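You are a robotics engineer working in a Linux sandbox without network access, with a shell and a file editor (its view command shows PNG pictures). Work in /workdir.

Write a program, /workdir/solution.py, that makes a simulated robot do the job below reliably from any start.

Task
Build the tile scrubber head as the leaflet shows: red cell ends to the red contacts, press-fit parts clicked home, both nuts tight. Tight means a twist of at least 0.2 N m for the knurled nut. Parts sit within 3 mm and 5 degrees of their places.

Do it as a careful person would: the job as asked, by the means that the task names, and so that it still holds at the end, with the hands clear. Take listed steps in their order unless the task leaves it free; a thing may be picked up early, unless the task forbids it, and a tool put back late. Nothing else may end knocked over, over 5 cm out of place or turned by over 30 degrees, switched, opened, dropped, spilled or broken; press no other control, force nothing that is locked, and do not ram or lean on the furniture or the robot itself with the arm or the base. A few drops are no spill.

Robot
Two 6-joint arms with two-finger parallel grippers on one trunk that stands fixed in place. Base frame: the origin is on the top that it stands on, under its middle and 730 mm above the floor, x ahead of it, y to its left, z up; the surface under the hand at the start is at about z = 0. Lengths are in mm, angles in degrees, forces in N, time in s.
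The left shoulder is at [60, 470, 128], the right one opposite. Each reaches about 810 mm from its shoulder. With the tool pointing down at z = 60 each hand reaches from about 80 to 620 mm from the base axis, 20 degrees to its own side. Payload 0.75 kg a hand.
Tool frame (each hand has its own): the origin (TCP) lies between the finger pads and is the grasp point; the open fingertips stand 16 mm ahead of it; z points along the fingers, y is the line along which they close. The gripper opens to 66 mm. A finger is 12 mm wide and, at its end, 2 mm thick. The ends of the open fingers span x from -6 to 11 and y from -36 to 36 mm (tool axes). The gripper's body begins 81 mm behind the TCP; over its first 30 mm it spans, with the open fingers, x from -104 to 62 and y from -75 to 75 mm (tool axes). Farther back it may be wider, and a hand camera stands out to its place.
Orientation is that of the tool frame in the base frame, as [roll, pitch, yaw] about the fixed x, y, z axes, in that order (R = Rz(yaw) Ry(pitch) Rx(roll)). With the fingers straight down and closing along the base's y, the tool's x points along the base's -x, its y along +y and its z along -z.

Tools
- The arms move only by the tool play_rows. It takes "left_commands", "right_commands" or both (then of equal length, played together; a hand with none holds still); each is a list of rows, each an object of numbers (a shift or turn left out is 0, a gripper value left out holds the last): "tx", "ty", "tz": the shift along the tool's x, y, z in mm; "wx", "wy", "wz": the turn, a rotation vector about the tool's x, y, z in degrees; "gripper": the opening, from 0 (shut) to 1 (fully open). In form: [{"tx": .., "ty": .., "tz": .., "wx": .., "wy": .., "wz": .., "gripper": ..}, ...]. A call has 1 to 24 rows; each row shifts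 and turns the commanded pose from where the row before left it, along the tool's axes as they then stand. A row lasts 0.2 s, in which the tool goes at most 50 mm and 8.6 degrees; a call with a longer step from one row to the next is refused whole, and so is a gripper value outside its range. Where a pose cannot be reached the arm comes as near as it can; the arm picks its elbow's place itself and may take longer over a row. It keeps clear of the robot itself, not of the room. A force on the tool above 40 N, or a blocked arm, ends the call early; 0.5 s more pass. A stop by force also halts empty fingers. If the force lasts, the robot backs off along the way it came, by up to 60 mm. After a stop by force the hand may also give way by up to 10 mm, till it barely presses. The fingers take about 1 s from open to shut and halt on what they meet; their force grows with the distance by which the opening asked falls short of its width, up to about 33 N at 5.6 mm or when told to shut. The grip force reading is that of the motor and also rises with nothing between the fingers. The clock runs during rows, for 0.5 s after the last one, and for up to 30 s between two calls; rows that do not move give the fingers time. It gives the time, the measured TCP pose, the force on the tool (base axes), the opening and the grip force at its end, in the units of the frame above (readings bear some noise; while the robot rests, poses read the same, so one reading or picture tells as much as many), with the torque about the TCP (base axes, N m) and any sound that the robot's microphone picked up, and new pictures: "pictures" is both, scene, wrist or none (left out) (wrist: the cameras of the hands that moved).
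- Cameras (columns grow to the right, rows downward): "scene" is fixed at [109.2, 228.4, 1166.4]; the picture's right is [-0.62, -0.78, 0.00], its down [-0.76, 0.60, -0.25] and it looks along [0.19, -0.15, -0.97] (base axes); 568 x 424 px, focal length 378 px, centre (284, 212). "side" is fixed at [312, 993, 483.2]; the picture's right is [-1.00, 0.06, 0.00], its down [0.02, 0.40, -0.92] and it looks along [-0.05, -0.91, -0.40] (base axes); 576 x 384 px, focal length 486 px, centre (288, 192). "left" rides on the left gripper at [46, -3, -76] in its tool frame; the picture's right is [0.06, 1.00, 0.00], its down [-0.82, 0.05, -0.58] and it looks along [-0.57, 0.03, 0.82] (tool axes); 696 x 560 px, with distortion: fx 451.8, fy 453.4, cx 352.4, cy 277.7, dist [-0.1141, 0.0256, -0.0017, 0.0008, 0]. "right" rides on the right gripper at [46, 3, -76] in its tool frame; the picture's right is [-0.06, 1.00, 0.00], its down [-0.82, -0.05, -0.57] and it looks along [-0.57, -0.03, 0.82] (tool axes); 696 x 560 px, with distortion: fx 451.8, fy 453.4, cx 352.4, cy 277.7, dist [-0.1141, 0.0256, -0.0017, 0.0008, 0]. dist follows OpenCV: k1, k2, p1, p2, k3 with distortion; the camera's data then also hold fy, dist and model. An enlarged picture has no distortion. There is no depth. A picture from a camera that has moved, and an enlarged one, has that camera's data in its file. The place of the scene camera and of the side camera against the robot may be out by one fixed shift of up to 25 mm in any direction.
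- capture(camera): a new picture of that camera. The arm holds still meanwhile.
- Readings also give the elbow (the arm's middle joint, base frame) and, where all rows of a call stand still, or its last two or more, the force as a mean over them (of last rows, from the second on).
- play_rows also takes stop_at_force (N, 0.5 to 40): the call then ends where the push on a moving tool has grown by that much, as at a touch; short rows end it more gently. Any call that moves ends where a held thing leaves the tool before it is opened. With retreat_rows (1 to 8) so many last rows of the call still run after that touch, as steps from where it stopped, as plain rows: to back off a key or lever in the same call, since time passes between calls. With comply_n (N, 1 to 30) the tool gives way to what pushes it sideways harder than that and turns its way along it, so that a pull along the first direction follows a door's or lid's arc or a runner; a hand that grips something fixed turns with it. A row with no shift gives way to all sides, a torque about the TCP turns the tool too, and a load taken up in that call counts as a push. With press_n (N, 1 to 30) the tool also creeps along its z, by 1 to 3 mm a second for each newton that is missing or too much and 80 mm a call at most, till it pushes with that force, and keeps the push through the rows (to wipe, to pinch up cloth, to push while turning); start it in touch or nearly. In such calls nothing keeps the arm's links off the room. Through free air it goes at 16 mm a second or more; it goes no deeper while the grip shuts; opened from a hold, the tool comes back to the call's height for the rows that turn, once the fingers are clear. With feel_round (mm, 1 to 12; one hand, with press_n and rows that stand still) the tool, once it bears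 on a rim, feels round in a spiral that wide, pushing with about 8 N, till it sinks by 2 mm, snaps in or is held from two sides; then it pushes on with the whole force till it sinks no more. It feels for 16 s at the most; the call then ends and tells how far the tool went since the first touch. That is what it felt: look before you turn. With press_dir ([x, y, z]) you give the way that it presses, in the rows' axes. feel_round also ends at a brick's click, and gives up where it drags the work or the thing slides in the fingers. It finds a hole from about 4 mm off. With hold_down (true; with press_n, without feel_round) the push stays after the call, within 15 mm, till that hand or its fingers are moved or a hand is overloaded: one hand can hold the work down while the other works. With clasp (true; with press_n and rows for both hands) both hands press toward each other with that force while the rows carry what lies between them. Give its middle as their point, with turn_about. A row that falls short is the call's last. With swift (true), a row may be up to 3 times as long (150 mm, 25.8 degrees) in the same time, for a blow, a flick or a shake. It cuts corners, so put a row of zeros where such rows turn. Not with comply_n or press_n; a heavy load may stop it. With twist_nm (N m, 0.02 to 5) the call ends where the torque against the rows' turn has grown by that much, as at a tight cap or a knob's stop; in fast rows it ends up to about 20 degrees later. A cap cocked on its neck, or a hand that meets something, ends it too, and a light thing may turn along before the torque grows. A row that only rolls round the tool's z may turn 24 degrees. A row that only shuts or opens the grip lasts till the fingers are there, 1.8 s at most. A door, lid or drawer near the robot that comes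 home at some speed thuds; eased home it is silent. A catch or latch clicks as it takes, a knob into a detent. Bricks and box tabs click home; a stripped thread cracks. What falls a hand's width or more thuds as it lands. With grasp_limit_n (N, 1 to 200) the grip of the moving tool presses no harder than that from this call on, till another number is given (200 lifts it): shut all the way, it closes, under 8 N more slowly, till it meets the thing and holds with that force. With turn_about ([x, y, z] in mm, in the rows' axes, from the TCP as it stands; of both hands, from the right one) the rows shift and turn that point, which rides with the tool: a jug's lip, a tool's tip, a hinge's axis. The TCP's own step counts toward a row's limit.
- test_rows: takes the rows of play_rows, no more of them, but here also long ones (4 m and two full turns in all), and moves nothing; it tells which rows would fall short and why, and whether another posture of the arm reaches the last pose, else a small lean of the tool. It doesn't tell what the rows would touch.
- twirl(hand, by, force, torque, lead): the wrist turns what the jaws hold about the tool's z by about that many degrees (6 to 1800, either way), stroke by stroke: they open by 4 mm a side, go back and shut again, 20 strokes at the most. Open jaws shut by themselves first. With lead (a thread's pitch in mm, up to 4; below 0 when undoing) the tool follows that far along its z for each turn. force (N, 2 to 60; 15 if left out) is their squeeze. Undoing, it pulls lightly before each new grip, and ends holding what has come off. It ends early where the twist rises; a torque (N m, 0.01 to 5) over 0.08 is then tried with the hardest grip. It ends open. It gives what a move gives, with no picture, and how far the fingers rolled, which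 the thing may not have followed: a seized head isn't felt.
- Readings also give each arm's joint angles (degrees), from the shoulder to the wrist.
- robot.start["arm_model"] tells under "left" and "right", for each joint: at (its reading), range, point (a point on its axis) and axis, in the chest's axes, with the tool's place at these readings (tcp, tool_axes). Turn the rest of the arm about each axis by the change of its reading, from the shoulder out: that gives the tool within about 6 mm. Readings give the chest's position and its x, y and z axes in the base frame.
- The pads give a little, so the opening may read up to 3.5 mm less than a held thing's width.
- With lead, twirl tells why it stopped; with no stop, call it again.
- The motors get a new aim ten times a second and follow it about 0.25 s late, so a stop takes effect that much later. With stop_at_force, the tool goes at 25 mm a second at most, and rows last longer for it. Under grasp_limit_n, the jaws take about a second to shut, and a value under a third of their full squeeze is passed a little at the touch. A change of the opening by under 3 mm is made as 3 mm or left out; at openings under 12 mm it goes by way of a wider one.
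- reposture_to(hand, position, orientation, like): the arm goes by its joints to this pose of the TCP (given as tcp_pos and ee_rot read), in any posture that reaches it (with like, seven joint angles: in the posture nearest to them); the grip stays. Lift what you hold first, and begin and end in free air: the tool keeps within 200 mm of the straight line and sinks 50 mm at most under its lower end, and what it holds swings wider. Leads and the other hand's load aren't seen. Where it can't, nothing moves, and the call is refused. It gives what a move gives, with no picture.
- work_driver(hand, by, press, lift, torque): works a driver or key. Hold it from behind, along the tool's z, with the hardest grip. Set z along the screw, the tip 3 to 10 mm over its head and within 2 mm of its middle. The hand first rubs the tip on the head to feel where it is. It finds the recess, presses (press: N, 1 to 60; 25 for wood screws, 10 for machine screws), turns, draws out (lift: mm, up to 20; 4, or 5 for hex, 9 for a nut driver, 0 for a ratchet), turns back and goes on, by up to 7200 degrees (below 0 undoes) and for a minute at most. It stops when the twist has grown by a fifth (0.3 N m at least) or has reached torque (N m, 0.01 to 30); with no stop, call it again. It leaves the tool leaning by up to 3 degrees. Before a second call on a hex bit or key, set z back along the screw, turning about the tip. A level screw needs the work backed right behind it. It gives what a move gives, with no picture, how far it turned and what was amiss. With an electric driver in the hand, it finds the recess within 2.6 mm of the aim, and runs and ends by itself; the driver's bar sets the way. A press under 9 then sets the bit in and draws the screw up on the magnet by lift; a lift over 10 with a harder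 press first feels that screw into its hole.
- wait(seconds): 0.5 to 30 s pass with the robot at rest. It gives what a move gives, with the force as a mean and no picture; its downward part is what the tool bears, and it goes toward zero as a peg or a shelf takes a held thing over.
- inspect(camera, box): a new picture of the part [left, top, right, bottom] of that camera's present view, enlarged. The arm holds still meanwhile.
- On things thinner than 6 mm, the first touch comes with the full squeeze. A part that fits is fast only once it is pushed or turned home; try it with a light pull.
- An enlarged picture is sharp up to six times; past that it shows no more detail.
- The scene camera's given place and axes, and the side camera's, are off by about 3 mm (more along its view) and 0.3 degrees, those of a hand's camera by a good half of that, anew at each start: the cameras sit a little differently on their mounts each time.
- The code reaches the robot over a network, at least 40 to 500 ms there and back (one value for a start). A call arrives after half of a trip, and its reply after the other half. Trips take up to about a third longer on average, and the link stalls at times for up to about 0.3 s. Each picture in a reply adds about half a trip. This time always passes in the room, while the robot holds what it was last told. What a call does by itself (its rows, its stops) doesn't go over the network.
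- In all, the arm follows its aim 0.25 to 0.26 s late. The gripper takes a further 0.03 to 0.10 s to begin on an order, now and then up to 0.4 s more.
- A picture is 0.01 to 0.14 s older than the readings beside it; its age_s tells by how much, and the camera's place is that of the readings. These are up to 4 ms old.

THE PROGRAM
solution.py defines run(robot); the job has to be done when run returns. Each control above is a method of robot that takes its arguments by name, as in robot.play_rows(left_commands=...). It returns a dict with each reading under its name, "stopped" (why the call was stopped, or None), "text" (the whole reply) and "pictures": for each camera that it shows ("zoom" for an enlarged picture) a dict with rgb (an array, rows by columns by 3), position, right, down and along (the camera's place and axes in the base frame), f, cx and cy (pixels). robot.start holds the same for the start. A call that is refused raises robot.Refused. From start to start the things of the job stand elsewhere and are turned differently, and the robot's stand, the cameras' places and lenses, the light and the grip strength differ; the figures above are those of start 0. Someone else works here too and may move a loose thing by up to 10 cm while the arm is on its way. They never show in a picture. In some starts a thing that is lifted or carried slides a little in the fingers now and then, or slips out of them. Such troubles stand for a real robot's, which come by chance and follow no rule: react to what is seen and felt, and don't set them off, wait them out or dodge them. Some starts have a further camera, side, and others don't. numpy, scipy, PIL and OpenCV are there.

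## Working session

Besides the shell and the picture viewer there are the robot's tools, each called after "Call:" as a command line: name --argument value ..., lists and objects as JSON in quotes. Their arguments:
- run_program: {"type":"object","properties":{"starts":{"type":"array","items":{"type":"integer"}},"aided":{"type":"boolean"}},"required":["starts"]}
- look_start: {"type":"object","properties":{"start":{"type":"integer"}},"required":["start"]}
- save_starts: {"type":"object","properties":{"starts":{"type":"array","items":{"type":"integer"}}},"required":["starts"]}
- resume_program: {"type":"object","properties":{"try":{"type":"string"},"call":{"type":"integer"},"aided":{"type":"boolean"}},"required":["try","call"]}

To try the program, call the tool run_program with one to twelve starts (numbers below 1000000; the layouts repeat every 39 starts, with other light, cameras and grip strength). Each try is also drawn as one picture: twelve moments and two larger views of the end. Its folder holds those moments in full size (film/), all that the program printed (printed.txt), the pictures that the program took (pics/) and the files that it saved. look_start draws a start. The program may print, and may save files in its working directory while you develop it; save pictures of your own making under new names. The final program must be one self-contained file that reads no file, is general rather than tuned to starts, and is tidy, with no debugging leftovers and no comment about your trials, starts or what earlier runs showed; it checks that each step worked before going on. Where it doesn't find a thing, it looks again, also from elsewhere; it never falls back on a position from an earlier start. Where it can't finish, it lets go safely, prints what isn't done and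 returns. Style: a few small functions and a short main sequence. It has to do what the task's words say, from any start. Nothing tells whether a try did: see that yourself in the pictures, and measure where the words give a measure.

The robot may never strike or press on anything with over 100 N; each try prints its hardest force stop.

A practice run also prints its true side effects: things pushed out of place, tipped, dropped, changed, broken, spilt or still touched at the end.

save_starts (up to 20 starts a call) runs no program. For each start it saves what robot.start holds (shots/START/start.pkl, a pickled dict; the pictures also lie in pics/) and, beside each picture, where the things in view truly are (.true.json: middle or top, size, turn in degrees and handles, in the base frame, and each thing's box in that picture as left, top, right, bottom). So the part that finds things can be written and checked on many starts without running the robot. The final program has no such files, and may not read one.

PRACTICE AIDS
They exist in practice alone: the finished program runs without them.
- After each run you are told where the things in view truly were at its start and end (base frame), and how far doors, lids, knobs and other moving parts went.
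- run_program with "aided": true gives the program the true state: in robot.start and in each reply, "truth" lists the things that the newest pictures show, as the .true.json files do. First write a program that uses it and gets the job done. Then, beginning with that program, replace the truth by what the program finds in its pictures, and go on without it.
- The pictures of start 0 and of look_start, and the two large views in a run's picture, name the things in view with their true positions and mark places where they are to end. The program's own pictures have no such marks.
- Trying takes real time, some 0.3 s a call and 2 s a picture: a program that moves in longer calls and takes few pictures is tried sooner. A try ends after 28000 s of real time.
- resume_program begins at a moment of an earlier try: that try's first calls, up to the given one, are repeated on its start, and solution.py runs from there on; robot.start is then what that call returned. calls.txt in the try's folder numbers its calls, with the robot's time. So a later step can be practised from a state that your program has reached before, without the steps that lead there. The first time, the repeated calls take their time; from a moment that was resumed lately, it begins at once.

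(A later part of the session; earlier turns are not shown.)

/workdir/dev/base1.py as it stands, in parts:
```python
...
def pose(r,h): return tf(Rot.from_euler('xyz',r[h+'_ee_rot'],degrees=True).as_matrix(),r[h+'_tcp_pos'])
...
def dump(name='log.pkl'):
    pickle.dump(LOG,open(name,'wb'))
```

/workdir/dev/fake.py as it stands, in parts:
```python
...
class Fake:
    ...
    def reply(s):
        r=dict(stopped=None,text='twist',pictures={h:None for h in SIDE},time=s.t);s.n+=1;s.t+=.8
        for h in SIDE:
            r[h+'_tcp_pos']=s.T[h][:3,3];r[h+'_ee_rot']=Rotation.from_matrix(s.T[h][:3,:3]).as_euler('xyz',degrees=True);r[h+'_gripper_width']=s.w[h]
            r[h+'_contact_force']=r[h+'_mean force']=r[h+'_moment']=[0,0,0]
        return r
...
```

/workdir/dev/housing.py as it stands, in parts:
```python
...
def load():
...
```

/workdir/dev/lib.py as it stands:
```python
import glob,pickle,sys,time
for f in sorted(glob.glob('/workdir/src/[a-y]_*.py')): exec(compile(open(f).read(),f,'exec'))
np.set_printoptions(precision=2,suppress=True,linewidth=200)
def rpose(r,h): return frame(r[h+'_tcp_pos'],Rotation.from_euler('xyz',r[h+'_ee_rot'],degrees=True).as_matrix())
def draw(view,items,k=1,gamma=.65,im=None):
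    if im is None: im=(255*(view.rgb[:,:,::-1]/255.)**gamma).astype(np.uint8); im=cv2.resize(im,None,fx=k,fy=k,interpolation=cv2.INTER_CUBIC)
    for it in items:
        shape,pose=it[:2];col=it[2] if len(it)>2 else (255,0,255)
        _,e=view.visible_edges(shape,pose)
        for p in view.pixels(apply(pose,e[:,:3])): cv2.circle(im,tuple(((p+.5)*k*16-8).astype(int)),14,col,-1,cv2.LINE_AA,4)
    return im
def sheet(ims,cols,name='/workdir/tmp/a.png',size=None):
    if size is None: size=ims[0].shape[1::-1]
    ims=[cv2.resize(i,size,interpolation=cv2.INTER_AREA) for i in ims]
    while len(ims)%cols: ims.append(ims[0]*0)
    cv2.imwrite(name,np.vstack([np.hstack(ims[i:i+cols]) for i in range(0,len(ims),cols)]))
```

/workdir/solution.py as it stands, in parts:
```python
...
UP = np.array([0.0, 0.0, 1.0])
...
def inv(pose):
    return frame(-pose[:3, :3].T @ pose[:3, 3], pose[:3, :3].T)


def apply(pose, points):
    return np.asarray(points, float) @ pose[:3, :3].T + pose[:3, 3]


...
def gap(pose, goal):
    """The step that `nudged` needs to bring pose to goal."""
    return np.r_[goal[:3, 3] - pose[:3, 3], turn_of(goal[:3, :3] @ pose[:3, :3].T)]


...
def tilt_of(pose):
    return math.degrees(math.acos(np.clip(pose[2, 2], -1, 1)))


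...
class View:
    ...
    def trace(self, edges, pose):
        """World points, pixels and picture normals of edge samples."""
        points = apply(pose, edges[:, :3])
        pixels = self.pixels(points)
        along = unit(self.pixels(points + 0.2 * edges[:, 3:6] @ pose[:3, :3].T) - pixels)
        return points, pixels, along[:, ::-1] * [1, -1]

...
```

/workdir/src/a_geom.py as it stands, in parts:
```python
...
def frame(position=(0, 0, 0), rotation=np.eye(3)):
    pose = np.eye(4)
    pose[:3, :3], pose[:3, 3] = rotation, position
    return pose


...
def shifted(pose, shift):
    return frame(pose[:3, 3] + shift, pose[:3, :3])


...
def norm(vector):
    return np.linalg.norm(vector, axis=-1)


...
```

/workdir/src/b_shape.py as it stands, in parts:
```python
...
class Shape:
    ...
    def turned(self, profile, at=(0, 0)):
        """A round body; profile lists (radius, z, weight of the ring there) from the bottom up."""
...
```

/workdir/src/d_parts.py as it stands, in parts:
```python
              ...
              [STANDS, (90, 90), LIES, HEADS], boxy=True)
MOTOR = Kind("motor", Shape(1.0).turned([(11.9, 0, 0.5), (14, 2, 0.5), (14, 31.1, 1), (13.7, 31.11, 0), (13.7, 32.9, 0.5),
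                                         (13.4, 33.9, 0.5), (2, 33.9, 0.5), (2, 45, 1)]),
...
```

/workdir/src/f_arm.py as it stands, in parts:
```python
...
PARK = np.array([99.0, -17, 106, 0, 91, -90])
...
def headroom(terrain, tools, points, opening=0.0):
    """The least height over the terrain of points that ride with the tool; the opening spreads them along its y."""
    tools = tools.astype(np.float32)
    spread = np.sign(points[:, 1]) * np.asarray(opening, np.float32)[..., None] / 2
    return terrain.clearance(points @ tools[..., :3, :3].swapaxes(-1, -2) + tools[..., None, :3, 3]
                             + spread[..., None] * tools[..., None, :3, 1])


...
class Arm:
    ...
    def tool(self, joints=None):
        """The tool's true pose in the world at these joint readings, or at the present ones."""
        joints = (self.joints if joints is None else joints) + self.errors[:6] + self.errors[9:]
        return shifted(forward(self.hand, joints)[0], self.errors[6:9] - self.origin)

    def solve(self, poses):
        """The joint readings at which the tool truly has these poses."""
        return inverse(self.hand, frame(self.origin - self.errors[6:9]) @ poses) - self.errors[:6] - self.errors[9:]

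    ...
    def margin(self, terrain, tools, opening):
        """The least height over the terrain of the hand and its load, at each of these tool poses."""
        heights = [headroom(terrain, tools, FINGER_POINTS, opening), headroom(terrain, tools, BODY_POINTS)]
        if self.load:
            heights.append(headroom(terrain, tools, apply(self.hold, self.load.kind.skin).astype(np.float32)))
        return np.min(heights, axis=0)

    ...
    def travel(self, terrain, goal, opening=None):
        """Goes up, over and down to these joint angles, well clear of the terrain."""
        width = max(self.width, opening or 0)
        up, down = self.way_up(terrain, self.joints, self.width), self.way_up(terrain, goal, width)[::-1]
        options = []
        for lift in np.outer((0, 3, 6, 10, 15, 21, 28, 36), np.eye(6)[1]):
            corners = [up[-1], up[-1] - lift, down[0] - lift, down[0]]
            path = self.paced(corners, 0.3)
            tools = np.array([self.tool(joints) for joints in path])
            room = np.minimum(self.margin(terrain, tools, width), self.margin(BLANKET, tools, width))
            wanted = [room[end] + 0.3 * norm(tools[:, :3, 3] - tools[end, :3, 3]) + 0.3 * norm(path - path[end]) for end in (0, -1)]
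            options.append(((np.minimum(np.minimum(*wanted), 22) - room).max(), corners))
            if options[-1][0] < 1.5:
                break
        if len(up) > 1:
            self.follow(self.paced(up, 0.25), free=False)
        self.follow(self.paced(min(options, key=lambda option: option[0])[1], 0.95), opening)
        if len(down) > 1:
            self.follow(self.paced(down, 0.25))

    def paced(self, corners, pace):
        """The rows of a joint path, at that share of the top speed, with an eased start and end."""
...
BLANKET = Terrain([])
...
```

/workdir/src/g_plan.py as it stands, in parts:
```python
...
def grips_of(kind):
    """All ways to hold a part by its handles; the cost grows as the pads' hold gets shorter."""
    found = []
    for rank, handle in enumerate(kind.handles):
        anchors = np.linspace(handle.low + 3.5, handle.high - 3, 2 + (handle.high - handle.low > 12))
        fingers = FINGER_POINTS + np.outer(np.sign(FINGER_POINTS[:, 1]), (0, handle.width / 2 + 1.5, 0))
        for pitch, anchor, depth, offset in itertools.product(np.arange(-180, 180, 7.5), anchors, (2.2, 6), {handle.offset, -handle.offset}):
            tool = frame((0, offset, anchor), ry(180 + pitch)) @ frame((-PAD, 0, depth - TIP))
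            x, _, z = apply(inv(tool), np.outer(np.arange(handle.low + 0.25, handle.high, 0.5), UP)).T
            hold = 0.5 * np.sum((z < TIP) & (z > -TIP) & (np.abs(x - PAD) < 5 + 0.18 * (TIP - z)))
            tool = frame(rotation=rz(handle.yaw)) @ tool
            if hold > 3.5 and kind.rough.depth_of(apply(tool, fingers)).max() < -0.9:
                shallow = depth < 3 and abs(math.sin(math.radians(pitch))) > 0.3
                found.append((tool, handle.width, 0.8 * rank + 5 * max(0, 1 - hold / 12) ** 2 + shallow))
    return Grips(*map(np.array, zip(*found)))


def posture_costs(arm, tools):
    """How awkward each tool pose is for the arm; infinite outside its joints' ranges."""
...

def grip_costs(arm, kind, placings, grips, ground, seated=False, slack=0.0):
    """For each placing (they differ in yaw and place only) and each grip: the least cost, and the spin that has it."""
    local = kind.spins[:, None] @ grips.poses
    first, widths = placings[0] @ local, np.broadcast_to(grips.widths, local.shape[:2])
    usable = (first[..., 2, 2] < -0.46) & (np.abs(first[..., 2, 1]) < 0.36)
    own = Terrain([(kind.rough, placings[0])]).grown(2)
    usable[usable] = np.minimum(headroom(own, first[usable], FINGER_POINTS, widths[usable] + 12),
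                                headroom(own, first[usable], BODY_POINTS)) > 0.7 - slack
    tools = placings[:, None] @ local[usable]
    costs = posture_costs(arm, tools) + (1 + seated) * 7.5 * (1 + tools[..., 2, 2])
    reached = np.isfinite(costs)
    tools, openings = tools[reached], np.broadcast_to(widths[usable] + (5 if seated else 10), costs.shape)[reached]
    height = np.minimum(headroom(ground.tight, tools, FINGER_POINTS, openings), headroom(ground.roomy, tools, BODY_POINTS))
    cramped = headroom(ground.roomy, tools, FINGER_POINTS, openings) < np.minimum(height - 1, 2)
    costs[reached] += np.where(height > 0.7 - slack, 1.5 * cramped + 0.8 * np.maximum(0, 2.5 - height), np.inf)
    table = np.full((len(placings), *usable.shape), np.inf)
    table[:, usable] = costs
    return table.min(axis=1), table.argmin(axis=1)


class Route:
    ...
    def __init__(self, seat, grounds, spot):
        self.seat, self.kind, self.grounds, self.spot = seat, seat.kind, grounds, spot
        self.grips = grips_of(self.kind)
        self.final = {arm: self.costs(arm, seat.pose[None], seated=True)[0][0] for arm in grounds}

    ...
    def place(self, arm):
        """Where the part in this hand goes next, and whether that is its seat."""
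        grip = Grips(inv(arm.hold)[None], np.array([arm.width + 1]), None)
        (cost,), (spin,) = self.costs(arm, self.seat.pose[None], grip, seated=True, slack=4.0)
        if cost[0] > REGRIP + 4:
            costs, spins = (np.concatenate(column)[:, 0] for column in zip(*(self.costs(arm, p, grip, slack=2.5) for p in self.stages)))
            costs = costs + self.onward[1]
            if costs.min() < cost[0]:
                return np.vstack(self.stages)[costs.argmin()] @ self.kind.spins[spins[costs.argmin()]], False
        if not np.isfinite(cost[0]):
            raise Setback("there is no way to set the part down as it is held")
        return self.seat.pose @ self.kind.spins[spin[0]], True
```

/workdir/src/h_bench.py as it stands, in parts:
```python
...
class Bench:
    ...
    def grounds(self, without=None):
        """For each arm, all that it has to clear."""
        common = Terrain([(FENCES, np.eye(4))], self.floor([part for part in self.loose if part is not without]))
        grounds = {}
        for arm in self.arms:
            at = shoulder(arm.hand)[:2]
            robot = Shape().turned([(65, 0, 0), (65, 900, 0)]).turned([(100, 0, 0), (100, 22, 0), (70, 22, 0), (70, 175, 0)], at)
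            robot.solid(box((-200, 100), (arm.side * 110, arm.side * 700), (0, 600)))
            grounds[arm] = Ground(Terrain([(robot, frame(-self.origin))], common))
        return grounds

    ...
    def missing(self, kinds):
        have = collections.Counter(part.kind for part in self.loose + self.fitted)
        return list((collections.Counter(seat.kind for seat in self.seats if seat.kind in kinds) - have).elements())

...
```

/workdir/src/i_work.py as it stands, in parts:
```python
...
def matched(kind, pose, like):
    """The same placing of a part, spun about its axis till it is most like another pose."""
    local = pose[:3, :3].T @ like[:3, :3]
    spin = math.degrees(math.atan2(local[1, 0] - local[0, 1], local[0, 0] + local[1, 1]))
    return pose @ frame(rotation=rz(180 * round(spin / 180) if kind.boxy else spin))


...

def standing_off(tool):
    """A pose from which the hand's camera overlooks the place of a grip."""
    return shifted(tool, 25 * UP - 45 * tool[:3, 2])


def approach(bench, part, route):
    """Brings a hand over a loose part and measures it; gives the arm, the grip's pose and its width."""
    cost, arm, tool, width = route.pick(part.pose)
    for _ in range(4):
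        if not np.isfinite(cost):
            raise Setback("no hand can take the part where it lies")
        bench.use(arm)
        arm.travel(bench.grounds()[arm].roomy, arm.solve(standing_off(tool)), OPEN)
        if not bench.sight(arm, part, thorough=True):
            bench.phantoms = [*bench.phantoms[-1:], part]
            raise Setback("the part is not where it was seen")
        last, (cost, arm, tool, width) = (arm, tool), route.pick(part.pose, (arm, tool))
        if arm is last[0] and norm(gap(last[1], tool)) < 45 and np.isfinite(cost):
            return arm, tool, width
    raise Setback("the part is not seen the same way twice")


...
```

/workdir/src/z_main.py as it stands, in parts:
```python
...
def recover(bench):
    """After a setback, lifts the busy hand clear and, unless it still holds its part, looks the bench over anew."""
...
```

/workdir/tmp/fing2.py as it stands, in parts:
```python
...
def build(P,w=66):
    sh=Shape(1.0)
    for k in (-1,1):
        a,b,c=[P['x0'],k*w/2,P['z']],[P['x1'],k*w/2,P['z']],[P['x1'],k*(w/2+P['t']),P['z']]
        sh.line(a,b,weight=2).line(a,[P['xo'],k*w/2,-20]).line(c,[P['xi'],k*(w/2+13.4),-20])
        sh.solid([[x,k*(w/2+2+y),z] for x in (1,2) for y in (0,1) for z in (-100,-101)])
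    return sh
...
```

```bash
cd /workdir; python3 - <<'E'
p='src/d_parts.py';s=open(p).read()
s=s.replace("(13.7, 31.11, 0)","(13.7, 31.1, 0)");open(p,'w').write(s)
p='src/g_plan.py';s=open(p).read()
s=s.replace(".max() < -0.9:",".max() < -0.6:");open(p,'w').write(s)
p='src/h_bench.py';s=open(p).read()
s=s.replace("turned([(65, 0, 0), (65, 900, 0)])","turned([(42, 0, 0), (42, 900, 0)])");open(p,'w').write(s)
p='src/f_arm.py';s=open(p).read()
old=s[s.index("        for lift in np.outer("):s.index("        if len(up) > 1:")]
new='''        for lift in (0, 3, 6, 10, 15, 21, 28, 36):
            corners = [up[-1], *(end - np.eye(6)[1] * np.clip(end[1] - PARK[1], 0, lift) for end in (up[-1], down[0])), down[0]]
            path = self.paced(corners, 0.3)
            tools = np.array([self.tool(joints) for joints in path])
            room = np.minimum(self.margin(terrain, tools, width), self.margin(BLANKET, tools, width)).clip(-80)
            wanted = [room[end] + 0.3 * norm(tools[:, :3, 3] - tools[end, :3, 3]) + 0.3 * norm(path - path[end]) for end in (0, -1)]
            options.append(((np.minimum(np.minimum(*wanted), 22) - room).max(), corners))
            if options[-1][0] < 1.5:
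                break
'''
s=s.replace(old,new);open(p,'w').write(s)
E
OMP_NUM_THREADS=1 timeout 500 python3 dev/fake.py 0 1 2>&1 | grep -v '\-> seat tooltilt [0-9] ' | cut -c1-150 | head -120
```

```text
START 0
  pick fuse tilt 90 at [111. 172.   7.]: left w20 tooltilt 0 inhand 90 q [34. 41. 64.  0. 75. 61.] cost 24.0
     -> stage tilt 90 tooltilt 0 [ 77.  43.  63.   0.  73. -13.] t=65 cpu 2
   RANGE right [ 80.03  57.8   26.56  -8.84 129.15 -21.97]
   RANGE right [ 78.89  62.28  21.8   -9.37 131.43 -17.9 ]
   RANGE right [ 78.32  64.52  19.42  -9.63 132.58 -15.86]
   RANGE right [ 78.32  64.52  19.42  -9.63 132.58 -15.86]
  pick fuse tilt 90 at [-212.  -60.  -10.]: right w20 tooltilt 37 inhand 52 q [ 78.  55.  50.  -8. 112. -13.] cost 15.1
   RANGE right [ 78.22  62.56  25.05  -9.34 128.93 -15.31]
     -> seat tooltilt 52 [ 69.  61.  32. -52.  71.  80.] t=95 cpu 2
  pick control module tilt 1 at [140.  -3.  13.]: left w22 tooltilt 30 inhand 30 q [ 38.  60.  31.  24.  70. 125.] cost 6.5
     -> seat tooltilt 30 [ 48.  47.  51.  23.  61. 130.] t=155 cpu 3
  pick motor tilt 90 at [135. 346.  14.]: left w28 tooltilt 0 inhand 90 q [ 13.  30.  82.   0.  67. 114.] cost 20.3
     -> stage tilt 90 tooltilt 0 [ 76.  43.  63.  -0.  74. 106.] t=198 cpu 4
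  pick motor tilt 90 at [-212.  -60.   -3.]: right w28 tooltilt 60 inhand 30 q [ 97.  23. 127. -93.  53. 144.] cost 13.3
     -> seat tooltilt 30 [  61.   41.   65.  -26.   55. -122.] t=236 cpu 5
  pick cell tilt 90 at [-123.   60.   13.]: left w18 tooltilt 0 inhand 90 q [ 63.  27.  89.   0.  64. -27.] cost 1.5
  pick cell tilt 90 at [-123.  -60.   13.]: right w18 tooltilt 0 inhand 90 q [ 63.  28.  86.  -0.  66. -27.] cost 1.5
  pick idler gear tilt 0 at [137. 249.   8.]: left w14 tooltilt 0 inhand 0 q [  25.   37.   70.   -0.   73. -112.] cost 1.2
  pick idler gear tilt 0 at [ 60. 335.   8.]: left w14 tooltilt 8 inhand 8 q [ 19.  15. 107.  -1.  50.   6.] cost 1.9
  pick pinion tilt 0 at [111. 430.   8.]: left w11 tooltilt 0 inhand 0 q [ 4. 24. 92. -0. 63. 66.] cost 1.2
  pick drive gear tilt 0 at [ 61. 175.  25.]: left w11 tooltilt 0 inhand 0 q [ 36.  31.  77.  -0.  72. -16.] cost 0.0
  pick drive gear tilt 0 at [ 61. 258.  25.]: left w11 tooltilt 15 inhand 15 q [ 28.  15. 106.  -2.  44.   6.] cost 1.0
     -> seat tooltilt 15 [57. 51. 35.  1. 78. -3.] t=541 cpu 11
  pick sole plate tilt 0 at [-129.  372.   12.]: left w6 tooltilt 8 inhand 8 q [ 22.  -7. 137.   2.  58.  14.] cost 0.2
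  pick knurled nut tilt 0 at [-157. -173.    7.]: right w26 tooltilt 0 inhand 0 q [ 60.  10. 116.  -0.  54. -27.] cost 0.3
  pick knurled nut tilt 0 at [ -2. 433.   7.]: left w26 tooltilt 15 inhand 15 q [  5.  16. 108.   1.  71.   2.] cost 1.1
     -> seat tooltilt 15 [  53.   47.   43.   -9.   78. -141.] t=665 cpu 13
  pick driving disc tilt 0 at [ -70. -214.    8.]: right w39 tooltilt 22 inhand 22 q [39. 26. 94.  9. 81. 22.] cost 2.1
     -> seat tooltilt 23 [ 54.  47.  43.  14.  72. 141.] t=704 cpu 14
  pick driving disc tilt 17 at [-165. -378.    7.]: right w39 tooltilt 7 inhand 22 q [ 32. -12. 143.  -3.  56.  20.] cost 2.3
     -> seat tooltilt 22 [  57.   25.   82.  -18.   57. -130.] t=751 cpu 14
  pick brush ring tilt 0 at [  80. -215.   15.]: right w22 tooltilt 15 inhand 15 q [36. 45. 56.  2. 94.  6.] cost 1.1
     -> seat tooltilt 15 [  59.   47.   39.  -10.   83. -136.] t=803 cpu 15
  pick brush ring tilt 0 at [ 118. -371.   15.]: right w22 tooltilt 0 inhand 0 q [13. 35. 73. -0. 72. 88.] cost 0.0
  pick brush lock tilt 0 at [-19. 188.   8.]: left w21 tooltilt 0 inhand 0 q [41. 21. 99. -0. 60. -4.] cost 0.0
  pick brush lock tilt 0 at [-123.  140.    8.]: left w21 tooltilt 22 inhand 22 q [ 65.  26.  94. -15.  78. -35.] cost 2.1
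     -> seat tooltilt 22 [ 53.  44.  46.  14.  72. 141.] t=949 cpu 17
 end t=982 calls 596 cpu 17
START 1
  pick fuse tilt 90 at [136.  17.   7.]: left w20 tooltilt 30 inhand 60 q [ 42.  59.  36.  17.  60. -35.] cost 26.8
     -> stage tilt 90 tooltilt 30 [ 75.  34.  85.  14.  32. -25.] t=63 cpu 2
  pick fuse tilt 90 at [-212.  -60.  -10.]: right w20 tooltilt 37 inhand 52 q [ 76.  44.  70.  -8. 102. -13.] cost 13.5
     -> seat tooltilt 52 [ 67.  48.  59. -56.  62.  91.] t=92 cpu 2
  pick control module tilt 1 at [129. -69.  13.]: right w34 tooltilt 8 inhand 8 q [  40.   49.   49.   -6.   77. -139.] cost 1.1
  pick motor tilt 22 at [131. 335.  25.]: left w28 tooltilt 7 inhand 15 q [22. 28. 82. -4. 63. 24.] cost 1.4
     -> seat tooltilt 15 [  57.   50.   43.  -10.   75. -136.] t=198 cpu 4
  pick cell tilt 78 at [-124.   61.   19.]: right w18 tooltilt 4 inhand 82 q [ 67.  45.  55.  -1.  84. -20.] cost 1.7
  pick cell tilt 90 at [-123.  -59.   13.]: right w18 tooltilt 0 inhand 90 q [ 60.  22.  97.   0.  61. -30.] cost 1.5
  pick idler gear tilt 0 at [ 60. 314.   8.]: left w14 tooltilt 8 inhand 7 q [ 26.  20. 100.   0.  53.  -3.] cost 2.1
  pick idler gear tilt 0 at [ 35. 433.   8.]: left w14 tooltilt 15 inhand 15 q [ 15.   6. 121.  -9.  39.  29.] cost 2.8
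     -> seat tooltilt 15 [57. 53. 34.  1. 78. -3.] t=379 cpu 7
   RANGE left [  9.02  43.63  19.42   4.15 129.6   14.68]
   RANGE left [  9.02  45.57  19.42   4.15 129.6   14.68]
   RANGE left [  9.02  45.75  19.85   4.11 128.99  14.62]
  pick pinion tilt 0 at [119. 424.   8.]: left w11 tooltilt 15 inhand 15 q [ 9. 39. 69.  3. 87. 12.] cost 2.3
   RANGE left [  9.02  45.75  19.85   4.11 128.99  14.62]
   RANGE left [  9.02  45.57  19.42   4.15 129.6   14.68]
   RANGE left [  9.02  43.81  19.42   4.15 129.6   14.68]
   RANGE left [  9.02  40.3   19.42   4.15 129.6   14.68]
   RANGE left [  9.02  35.9   19.42   4.15 129.6   14.68]
     -> seat tooltilt 15 [ 50.  49.  41.  10.  78. 139.] t=425 cpu 8
  pick drive gear tilt 0 at [ 62. 175.  25.]: left w11 tooltilt 0 inhand 0 q [ 40.  38.  65.  -0.  77. -27.] cost 0.0
  pick drive gear tilt 0 at [ 62. 258.  25.]: left w11 tooltilt 30 inhand 30 q [ 39.  50.  50. -15. 106. -30.] cost 3.2
     -> seat tooltilt 30 [  65.   51.   39.  -18.   65. -141.] t=511 cpu 9
  pick sole plate tilt 0 at [-129.  371.   12.]: left w6 tooltilt 23 inhand 23 q [ 33.   9. 122.   1.  72.   2.] cost 1.9
     -> seat tooltilt 22 [  64.   51.   37.  -20.   82. -115.] t=554 cpu 10
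  pick knurled nut tilt 180 at [-213.  141.  -10.]: right w26 tooltilt 30 inhand 150 q [ 72.  36.  83.  27.  39. 128.] cost 27.9
     -> stage tilt 90 tooltilt 60 [ 99.  28. 115. -65.  71. 142.] t=606 cpu 11
  pick knurled nut tilt 90 at [-212.  -60.   -4.]: right w26 tooltilt 45 inhand 45 q [  53.   34.   93.   35.   85. -140.] cost 9.2
     -> seat tooltilt 45 [ 72.  49.  50. -40. 102. -64.] t=639 cpu 12
  pick knurled nut tilt 0 at [-146. -212.    7.]: right w26 tooltilt 7 inhand 8 q [ 48.  -5. 135.   2.  42.  -9.] cost 0.5
  pick driving disc tilt 0 at [ -43. -216.    8.]: right w39 tooltilt 8 inhand 8 q [ 36.   7. 120.  -1.  46.   7.] cost 0.8
  pick driving disc tilt 0 at [-153. -403.    8.]: right w39 tooltilt 15 inhand 15 q [ 10.  -8. 140.  -2.  63.  -4.] cost 1.3
     -> seat tooltilt 15 [ 47.  45.  45.   1. 104.   2.] t=740 cpu 14
  pick brush ring tilt 0 at [  80. -215.   15.]: right w22 tooltilt 0 inhand 0 q [ 28.  35.  72.  -0.  73. -92.] cost 0.0
  pick brush ring tilt 13 at [ 102. -452.   18.]: right w22 tooltilt 5 inhand 7 q [  -3.   31.   79.    5.   72. -110.] cost 0.2
  pick brush lock tilt 0 at [137. 180.   8.]: left w21 tooltilt 0 inhand 0 q [ 35.  53.  42.  -0.  85. 140.] cost 0.1
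  pick brush lock tilt 0 at [165. 264.   8.]: left w21 tooltilt 30 inhand 30 q [  32.   30.   89.  -26.   37. -130.] cost 3.9
     -> seat tooltilt 30 [  65.   52.   35.  -18.   69. -142.] t=939 cpu 17
 end t=969 calls 593 cpu 17
```

```bash
cd /workdir; python3 - <<'E'
p='src/g_plan.py';s=open(p).read()
s=s.replace('''def grip_costs(arm, kind, placings, grips, ground, seated=False, slack=0.0):''','''def grip_costs(arm, kind, placings, grips, ground, seat=None, slack=0.0):''')
s=s.replace('''    costs = posture_costs(arm, tools) + (1 + seated) * 7.5 * (1 + tools[..., 2, 2])
''','''    tilts = np.degrees(np.arccos(np.minimum(-tools[..., 2, 2], 1)))
    costs = (posture_costs(arm, tools) + posture_costs(arm, frame(UP * (seat.depth + 14 if seat else 30)) @ tools)) / 2 + (tilts / 30) ** 2
    if seat:
        costs += (tilts / 30) ** 2 + (np.maximum(0, tilts - (5 if kind is NUT else 25)) / 8) ** 2
''')
s=s.replace("(5 if seated else 10)","(5 if seat else 10)")
s=s.replace("seated=True)[0][0]","seat=seat)[0][0]").replace("seated=True, slack","seat=self.seat, slack")
open(p,'w').write(s)
p='src/i_work.py';s=open(p).read()
old=s[s.index("def standing_off("):s.index("def approach(")]
new='''def standing_off(arm, tool, ground):
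    """A pose from which the hand's camera overlooks the place of a grip."""
    tools = np.array([shifted(tool, up * UP - back * tool[:3, 2]) for up, back in ((25, 45), (50, 15), (10, 45), (42, 0), (30, 0))])
    costs = posture_costs(arm, tools).clip(0, 50) + np.arange(len(tools)) + 60 * (headroom(ground.roomy, tools, BODY_POINTS) < 6)
    return tools[costs.argmin()]


'''
s=s.replace(old,new)
s=s.replace('''        arm.travel(bench.grounds()[arm].roomy, arm.solve(standing_off(tool)), OPEN)
''','''        ground = bench.grounds()[arm]
        arm.travel(ground.roomy, arm.solve(standing_off(arm, tool, ground)), OPEN)
''')
open(p,'w').write(s)
E
(OMP_NUM_THREADS=1 python3 dev/fake.py 0 1 2 3 4 > tmp/o1.txt 2>&1 &  OMP_NUM_THREADS=1 python3 dev/fake.py 5 6 7 8 9 > tmp/o2.txt 2>&1; wait); cat tmp/o1.txt tmp/o2.txt | grep -E 'START|SETBACK|end t|Error|stage|seat tooltilt [3-9][0-9]|RANGE|ELBOW' | cut -c1-70 | awk '{k=$1; if((k=="RANGE"||k=="ELBOW")&&k==p) next; p=k; print}'
```

```text
START 0
     -> stage tilt 90 tooltilt 0 [ 77.  43.  63.   0.  73. -13.] t=65 
     -> stage tilt 0 tooltilt 53 [ 94.  20. 125. -84.  46. 133.] t=95 
     -> seat tooltilt 30 [ 47.  47.  52.  23.  60. 130.] t=180 cpu 3
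     -> stage tilt 90 tooltilt 0 [ 76.  43.  63.  -0.  74. 106.] t=222
     -> seat tooltilt 30 [  61.   41.   65.  -26.   55. -122.] t=260 c
 end t=1014 calls 617 cpu 18
START 1
     -> stage tilt 90 tooltilt 30 [ 75.  34.  85.  14.  32. -25.] t=63
     -> stage tilt 0 tooltilt 52 [ 86.  45.  75. -28. 106. 149.] t=92 
     -> seat tooltilt 30 [  65.   51.   39.  -18.   65. -141.] t=550 c
     -> seat tooltilt 30 [  66.   47.   47.  -28.   75. -109.] t=593 c
     -> stage tilt 90 tooltilt 60 [ 99.  28. 115. -65.  71. 142.] t=64
     -> stage tilt 0 tooltilt 37 [ 76.  42.  74.  -9. 101. -13.] t=678
     -> seat tooltilt 30 [60. 47. 42.  0. 60. -1.] t=996 cpu 17
 end t=1026 calls 628 cpu 17
START 2
     -> seat tooltilt 38 [ 58.  26.  91. -43.  49. -97.] t=68 cpu 1
     -> stage tilt 0 tooltilt 45 [ 89.  27. 104. -67.  32. -82.] t=165
     -> stage tilt 90 tooltilt 0 [ 77.  43.  63.   0.  74. -13.] t=595
     -> stage tilt 0 tooltilt 53 [ 96.  26. 114. -69.  57. 131.] t=624
     -> stage tilt 0 tooltilt 60 [ 97.  24. 126. -92.  53. 144.] t=693
  SETBACK brush lock the part is nowhere to be seen
 end t=1036 calls 618 cpu 18
START 3
  SETBACK fuse no hand can take the part where it lies
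     -> stage tilt 0 tooltilt 53 [  60.   38.   87.   63.   59. -112.]
     -> stage tilt 90 tooltilt 52 [  52.   21.  123.   81.   48. -133.
     -> stage tilt 0 tooltilt 60 [ 98.  28. 116. -77.  62. 140.] t=602
 end t=945 calls 579 cpu 17
START 4
     -> stage tilt 90 tooltilt 15 [ 74.  31.  87.   5.  48. -19.] t=62
     -> stage tilt 0 tooltilt 53 [ 93.  21. 122. -84.  45. 132.] t=92 
     -> stage tilt 0 tooltilt 23 [ 74.  28.  91.  10.  39. -22.] t=170
     -> stage tilt 0 tooltilt 45 [  61.   48.   62.   43.   85. -114.]
     -> stage tilt 90 tooltilt 40 [  87.   27.  103.  -57.   33. -114.
     -> seat tooltilt 45 [39. 43. 66. 48. 71. 82.] t=506 cpu 10
     -> seat tooltilt 45 [ 64.  34.  83. -52.  54. -87.] t=559 cpu 11
 end t=1042 calls 630 cpu 19
START 5
     -> stage tilt 90 tooltilt 23 [ 70.  42.  68.  24.  67. -89.] t=58
     -> seat tooltilt 37 [ 58.  28.  89. -43.  50. -97.] t=91 cpu 2
     -> stage tilt 90 tooltilt 37 [  64.   44.   69.   20.   99. -149.
     -> seat tooltilt 30 [  59.   34.   78.  -28.   49. -121.] t=227 c
 end t=953 calls 583 cpu 17
START 6
  SETBACK fuse no hand can take the part where it lies
  SETBACK motor the part is nowhere to be seen
 end t=846 calls 517 cpu 14
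START 7
     -> stage tilt 90 tooltilt 8 [80. 57. 36. -7. 85. 81.] t=174 cpu 3
     -> seat tooltilt 30 [  59.   32.   81.  -28.   47. -121.] t=211 c
     -> seat tooltilt 30 [ 55.  52.  38.  18.  66. 141.] t=511 cpu 9
     -> seat tooltilt 30 [  67.   48.   46.  -28.   75. -109.] t=556 c
     -> stage tilt 0 tooltilt 30 [ 73.  37.  81.  25.  39. 131.] t=645
     -> seat tooltilt 30 [60. 48. 42. -0. 61.  0.] t=938 cpu 16
 end t=968 calls 588 cpu 16
START 8
     -> seat tooltilt 37 [  60.   33.   82.  -39.   43. -111.] t=163 c
 end t=902 calls 559 cpu 14
START 9
     -> stage tilt 0 tooltilt 22 [ 79.  32.  84. -15.  81. 143.] t=109
 end t=941 calls 574 cpu 15
```

```bash
cd /workdir; cat > dev/hooks.py <<'E'

# ======== development hooks
import pickle,time,traceback
np.set_printoptions(precision=1,suppress=True,linewidth=200)
CALLS=[];EVENTS=[];LINES=[];NOW=[0.0];BENCH=[None]
def say(*a): LINES.append('%4d %6.1f '%(len(CALLS),NOW[0])+' '.join(str(x) for x in a))
class Rec:
    def __init__(s,r): s.r=r;s.start=r.start;s.Refused=r.Refused
    def __getattr__(s,name):
        def call(**k):
            r=getattr(s.r,name)(**k);NOW[0]=r.get('time',NOW[0])
            rec={a:b for a,b in r.items() if a!='pictures'};rec['pictures']={c:{a:b for a,b in p.items() if a!='rgb'} for c,p in (r.get('pictures') or {}).items()}
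            CALLS.append((name,k,rec))
            if r.get('stopped'): say('STOPPED',r['stopped'])
            if 'out of reach' in r['text']: say('REACH')
            if name=='twirl': say('TWIRL',r['text'][:500].replace('\n',' | '))
            return r
        return call
def wrap(owner,name,after=None,before=None):
    f=owner[name] if isinstance(owner,dict) else getattr(owner,name)
    def g(*a,**k):
        c=before(*a,**k) if before else None
        try: r=f(*a,**k)
        except Setback as e:
            if not getattr(e,'said',0): say('SETBACK in',name,e);e.said=1
            raise
        if after: after(r,c,*a,**k)
        return r
    if isinstance(owner,dict): owner[name]=g
    else: setattr(owner,name,g)
G=globals();LASTFIT=[None];LASTVIEW=[None]
def ev(tag,arm,view,items,**k):
    EVENTS.append(dict(tag=tag,call=view.call,hand=arm.hand,pose=view.pose.copy(),tool=arm.tool(),width=arm.width,board=view.board,items=[(n,p.copy()) for n,p in items],
      fitted=[(p.kind.name,p.pose.copy()) for p in BENCH[0].fitted],errors=arm.errors.copy(),joints=arm.joints,origin=arm.origin,**k))
def _hv(v,c,b,a): v.call=len(CALLS);LASTVIEW[0]=v
wrap(Bench,'hand_view',_hv)
wrap(Arm,'learn',lambda r,c,a,fit,*x:LASTFIT.__setitem__(0,fit))
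def _reg(r,c,b,a,v): say('  register',r,'s%.2f'%LASTFIT[0].score if r else '',gap(c,a.tool()));ev('register',a,v,[],ok=r,prior=c)
wrap(Bench,'register',_reg,lambda b,a,v:a.tool())
FITS=[]
for n in ('search','recognise'): wrap(G,n,lambda r,c,*a,**k:FITS.append(r))
def _sight(r,c,b,a,p,thorough):
    f=max(FITS[-1:],key=lambda f:f.merit);say('  sight',p.kind.name,r,'T' if thorough else '','m%.2f s%.2f'%(f.merit,f.score),'tilt %.0f'%tilt_of(p.pose),p.middle,'moved',p.middle-apply(c[0],p.kind.middle),'arm',gap(c[1],a.tool()))
    ev('sight',a,LASTVIEW[0],[(p.kind.name,p.pose)],ok=r,prior=c[0],thorough=thorough,loose=[(q.kind.name,q.pose.copy()) for q in b.loose if q is not p]);FITS.clear()
wrap(Bench,'sight',_sight,lambda b,a,p,thorough:(p.pose.copy(),a.tool()))
def _hold(f,c,a,v,*x):
    P=a.tool()@a.hold;say('  hold s%.2f'%f.score,'slid',gap(c,a.hold),'at',P[:3,3],'ax',P[:2,2]*57.3,'F',np.array(a.reply.get(a.hand+'_contact_force')),'w%.1f'%a.width)
    ev('hold',a,v,[(a.load.kind.name,P)],prior=a.tool()@c,score=f.score)
wrap(G,'check_hold',_hold,lambda a,*x:a.hold.copy())
wrap(G,'approach',lambda r,c,b,p,route:say(' grip',r[0].hand,'w%.0f tooltilt %.0f'%(r[2],180-tilt_of(r[1])),'q',r[0].solve(r[1]).round()))
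wrap(Route,'place',lambda r,c,route,a:say(' place','SEAT' if r[1] else 'STAGE tilt %.0f'%tilt_of(r[0]),'tooltilt %.0f'%(180-tilt_of(r[0]@inv(a.hold))),'q',a.solve(r[0]@inv(a.hold)).round()))
wrap(Arm,'settle',lambda r,c,a,goal,*x,**k:say('  settle n%d'%(len(CALLS)-c),gap(goal,a.tool())),lambda *a,**k:len(CALLS))
wrap(Arm,'set_fingers',lambda r,c,a,o:say('  fingers %.0f -> %.1f'%(o,a.width),'tip',apply(a.tool(),(PAD,0,TIP))))
def _seated(f,c,b,a,seat,*x): say('  SEATED s%.2f'%f.score,gap(seat.pose,matched(seat.kind,f.pose,seat.pose)));ev('seated',a,LASTVIEW[0],[(seat.kind.name,f.pose)],seat=seat.pose)
wrap(G,'seated_pose',_seated)
wrap(G,'fit_part',None,lambda b,seat:say('PART',seat.kind.name,seat.pose[:3,3],'cpu %.0f'%time.process_time()))
wrap(Bench,'survey',lambda r,c,b:say('survey origin',b.origin,'missing',[k.name for g in KIN for k in b.missing(g)]))
for n in ('pick','set_down','recover'): wrap(G,n)
def _init(r,c,b,robot): BENCH[0]=b
wrap(Bench,'__init__',_init)
_persist=persist;START=[None]
def persist(bench,step,*d,**k):
    if step is fit_part and PLAN.get(START[0]) is not None and [s is d[1] for s in bench.seats].index(True) not in PLAN[START[0]]: return
    if step is fit_part and KEEP_GOING:
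        try: return _persist(bench,step,*d,tries=TRIES)
        except Setback as e:
            say('GAVE UP',e)
            for a in bench.arms:
                if a.load: raise
            return recover(bench)
    return _persist(bench,step,*d,**k)
_run=run
def run(robot):
    key=np.r_[robot.start['left_tcp_pos'],robot.start['right_tcp_pos'],robot.start['pictures']['scene']['position']]
    START[0]=next((s for s,k in KEYS.items() if norm(key-k)<.3),None)
    try: _run(Rec(robot))
    except Exception: say(traceback.format_exc());print(traceback.format_exc()[-600:])
    finally:
        say('END cpu %.0f'%time.process_time());open('trace.txt','w').write('\n'.join(LINES)+'\n')
        pickle.dump(dict(calls=CALLS,events=EVENTS,truth=robot.start.get('truth'),mounts={a.hand:a.mount for a in BENCH[0].arms}),open('log.pkl','wb'))
E
cat > dev/build.py <<'E'
"""build.py [final] | build.py "{start:[seat indices]}" [extra.py]"""
import glob,sys,pickle,numpy as np
parts=[open(f).read().strip('\n') for f in sorted(glob.glob('/workdir/src/[a-z]_*.py'))]
s='\n\n\n'.join(parts)+'\n'
if sys.argv[1]!='final':
    keys={}
    for f in glob.glob('/workdir/shots/*/start.pkl'):
        r=pickle.load(open(f,'rb'));keys[int(f.split('/')[-2])]=[float(x) for x in np.r_[r['left_tcp_pos'],r['right_tcp_pos'],r['pictures']['scene']['position']]]
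    plan=eval(sys.argv[1])
    s+='\nKEYS=%r\nPLAN=%r\nKEEP_GOING=%r;TRIES=2\n'%({k:v for k,v in keys.items() if k in plan},plan,bool(plan))+open('/workdir/dev/hooks.py').read()
    for f in sys.argv[2:]: s+='\n'+open(f).read()
compile(s,'solution.py','exec');open('/workdir/solution.py','w').write(s);print(len(s.splitlines()),'lines')
E
python3 dev/build.py "{0:[5,6,0],1:[1,2,7],2:[0,3,4],3:[8,9,10],5:[11,1],8:[2,7,11],9:[8,13,15,17]}"
```

```text
1772 lines
```

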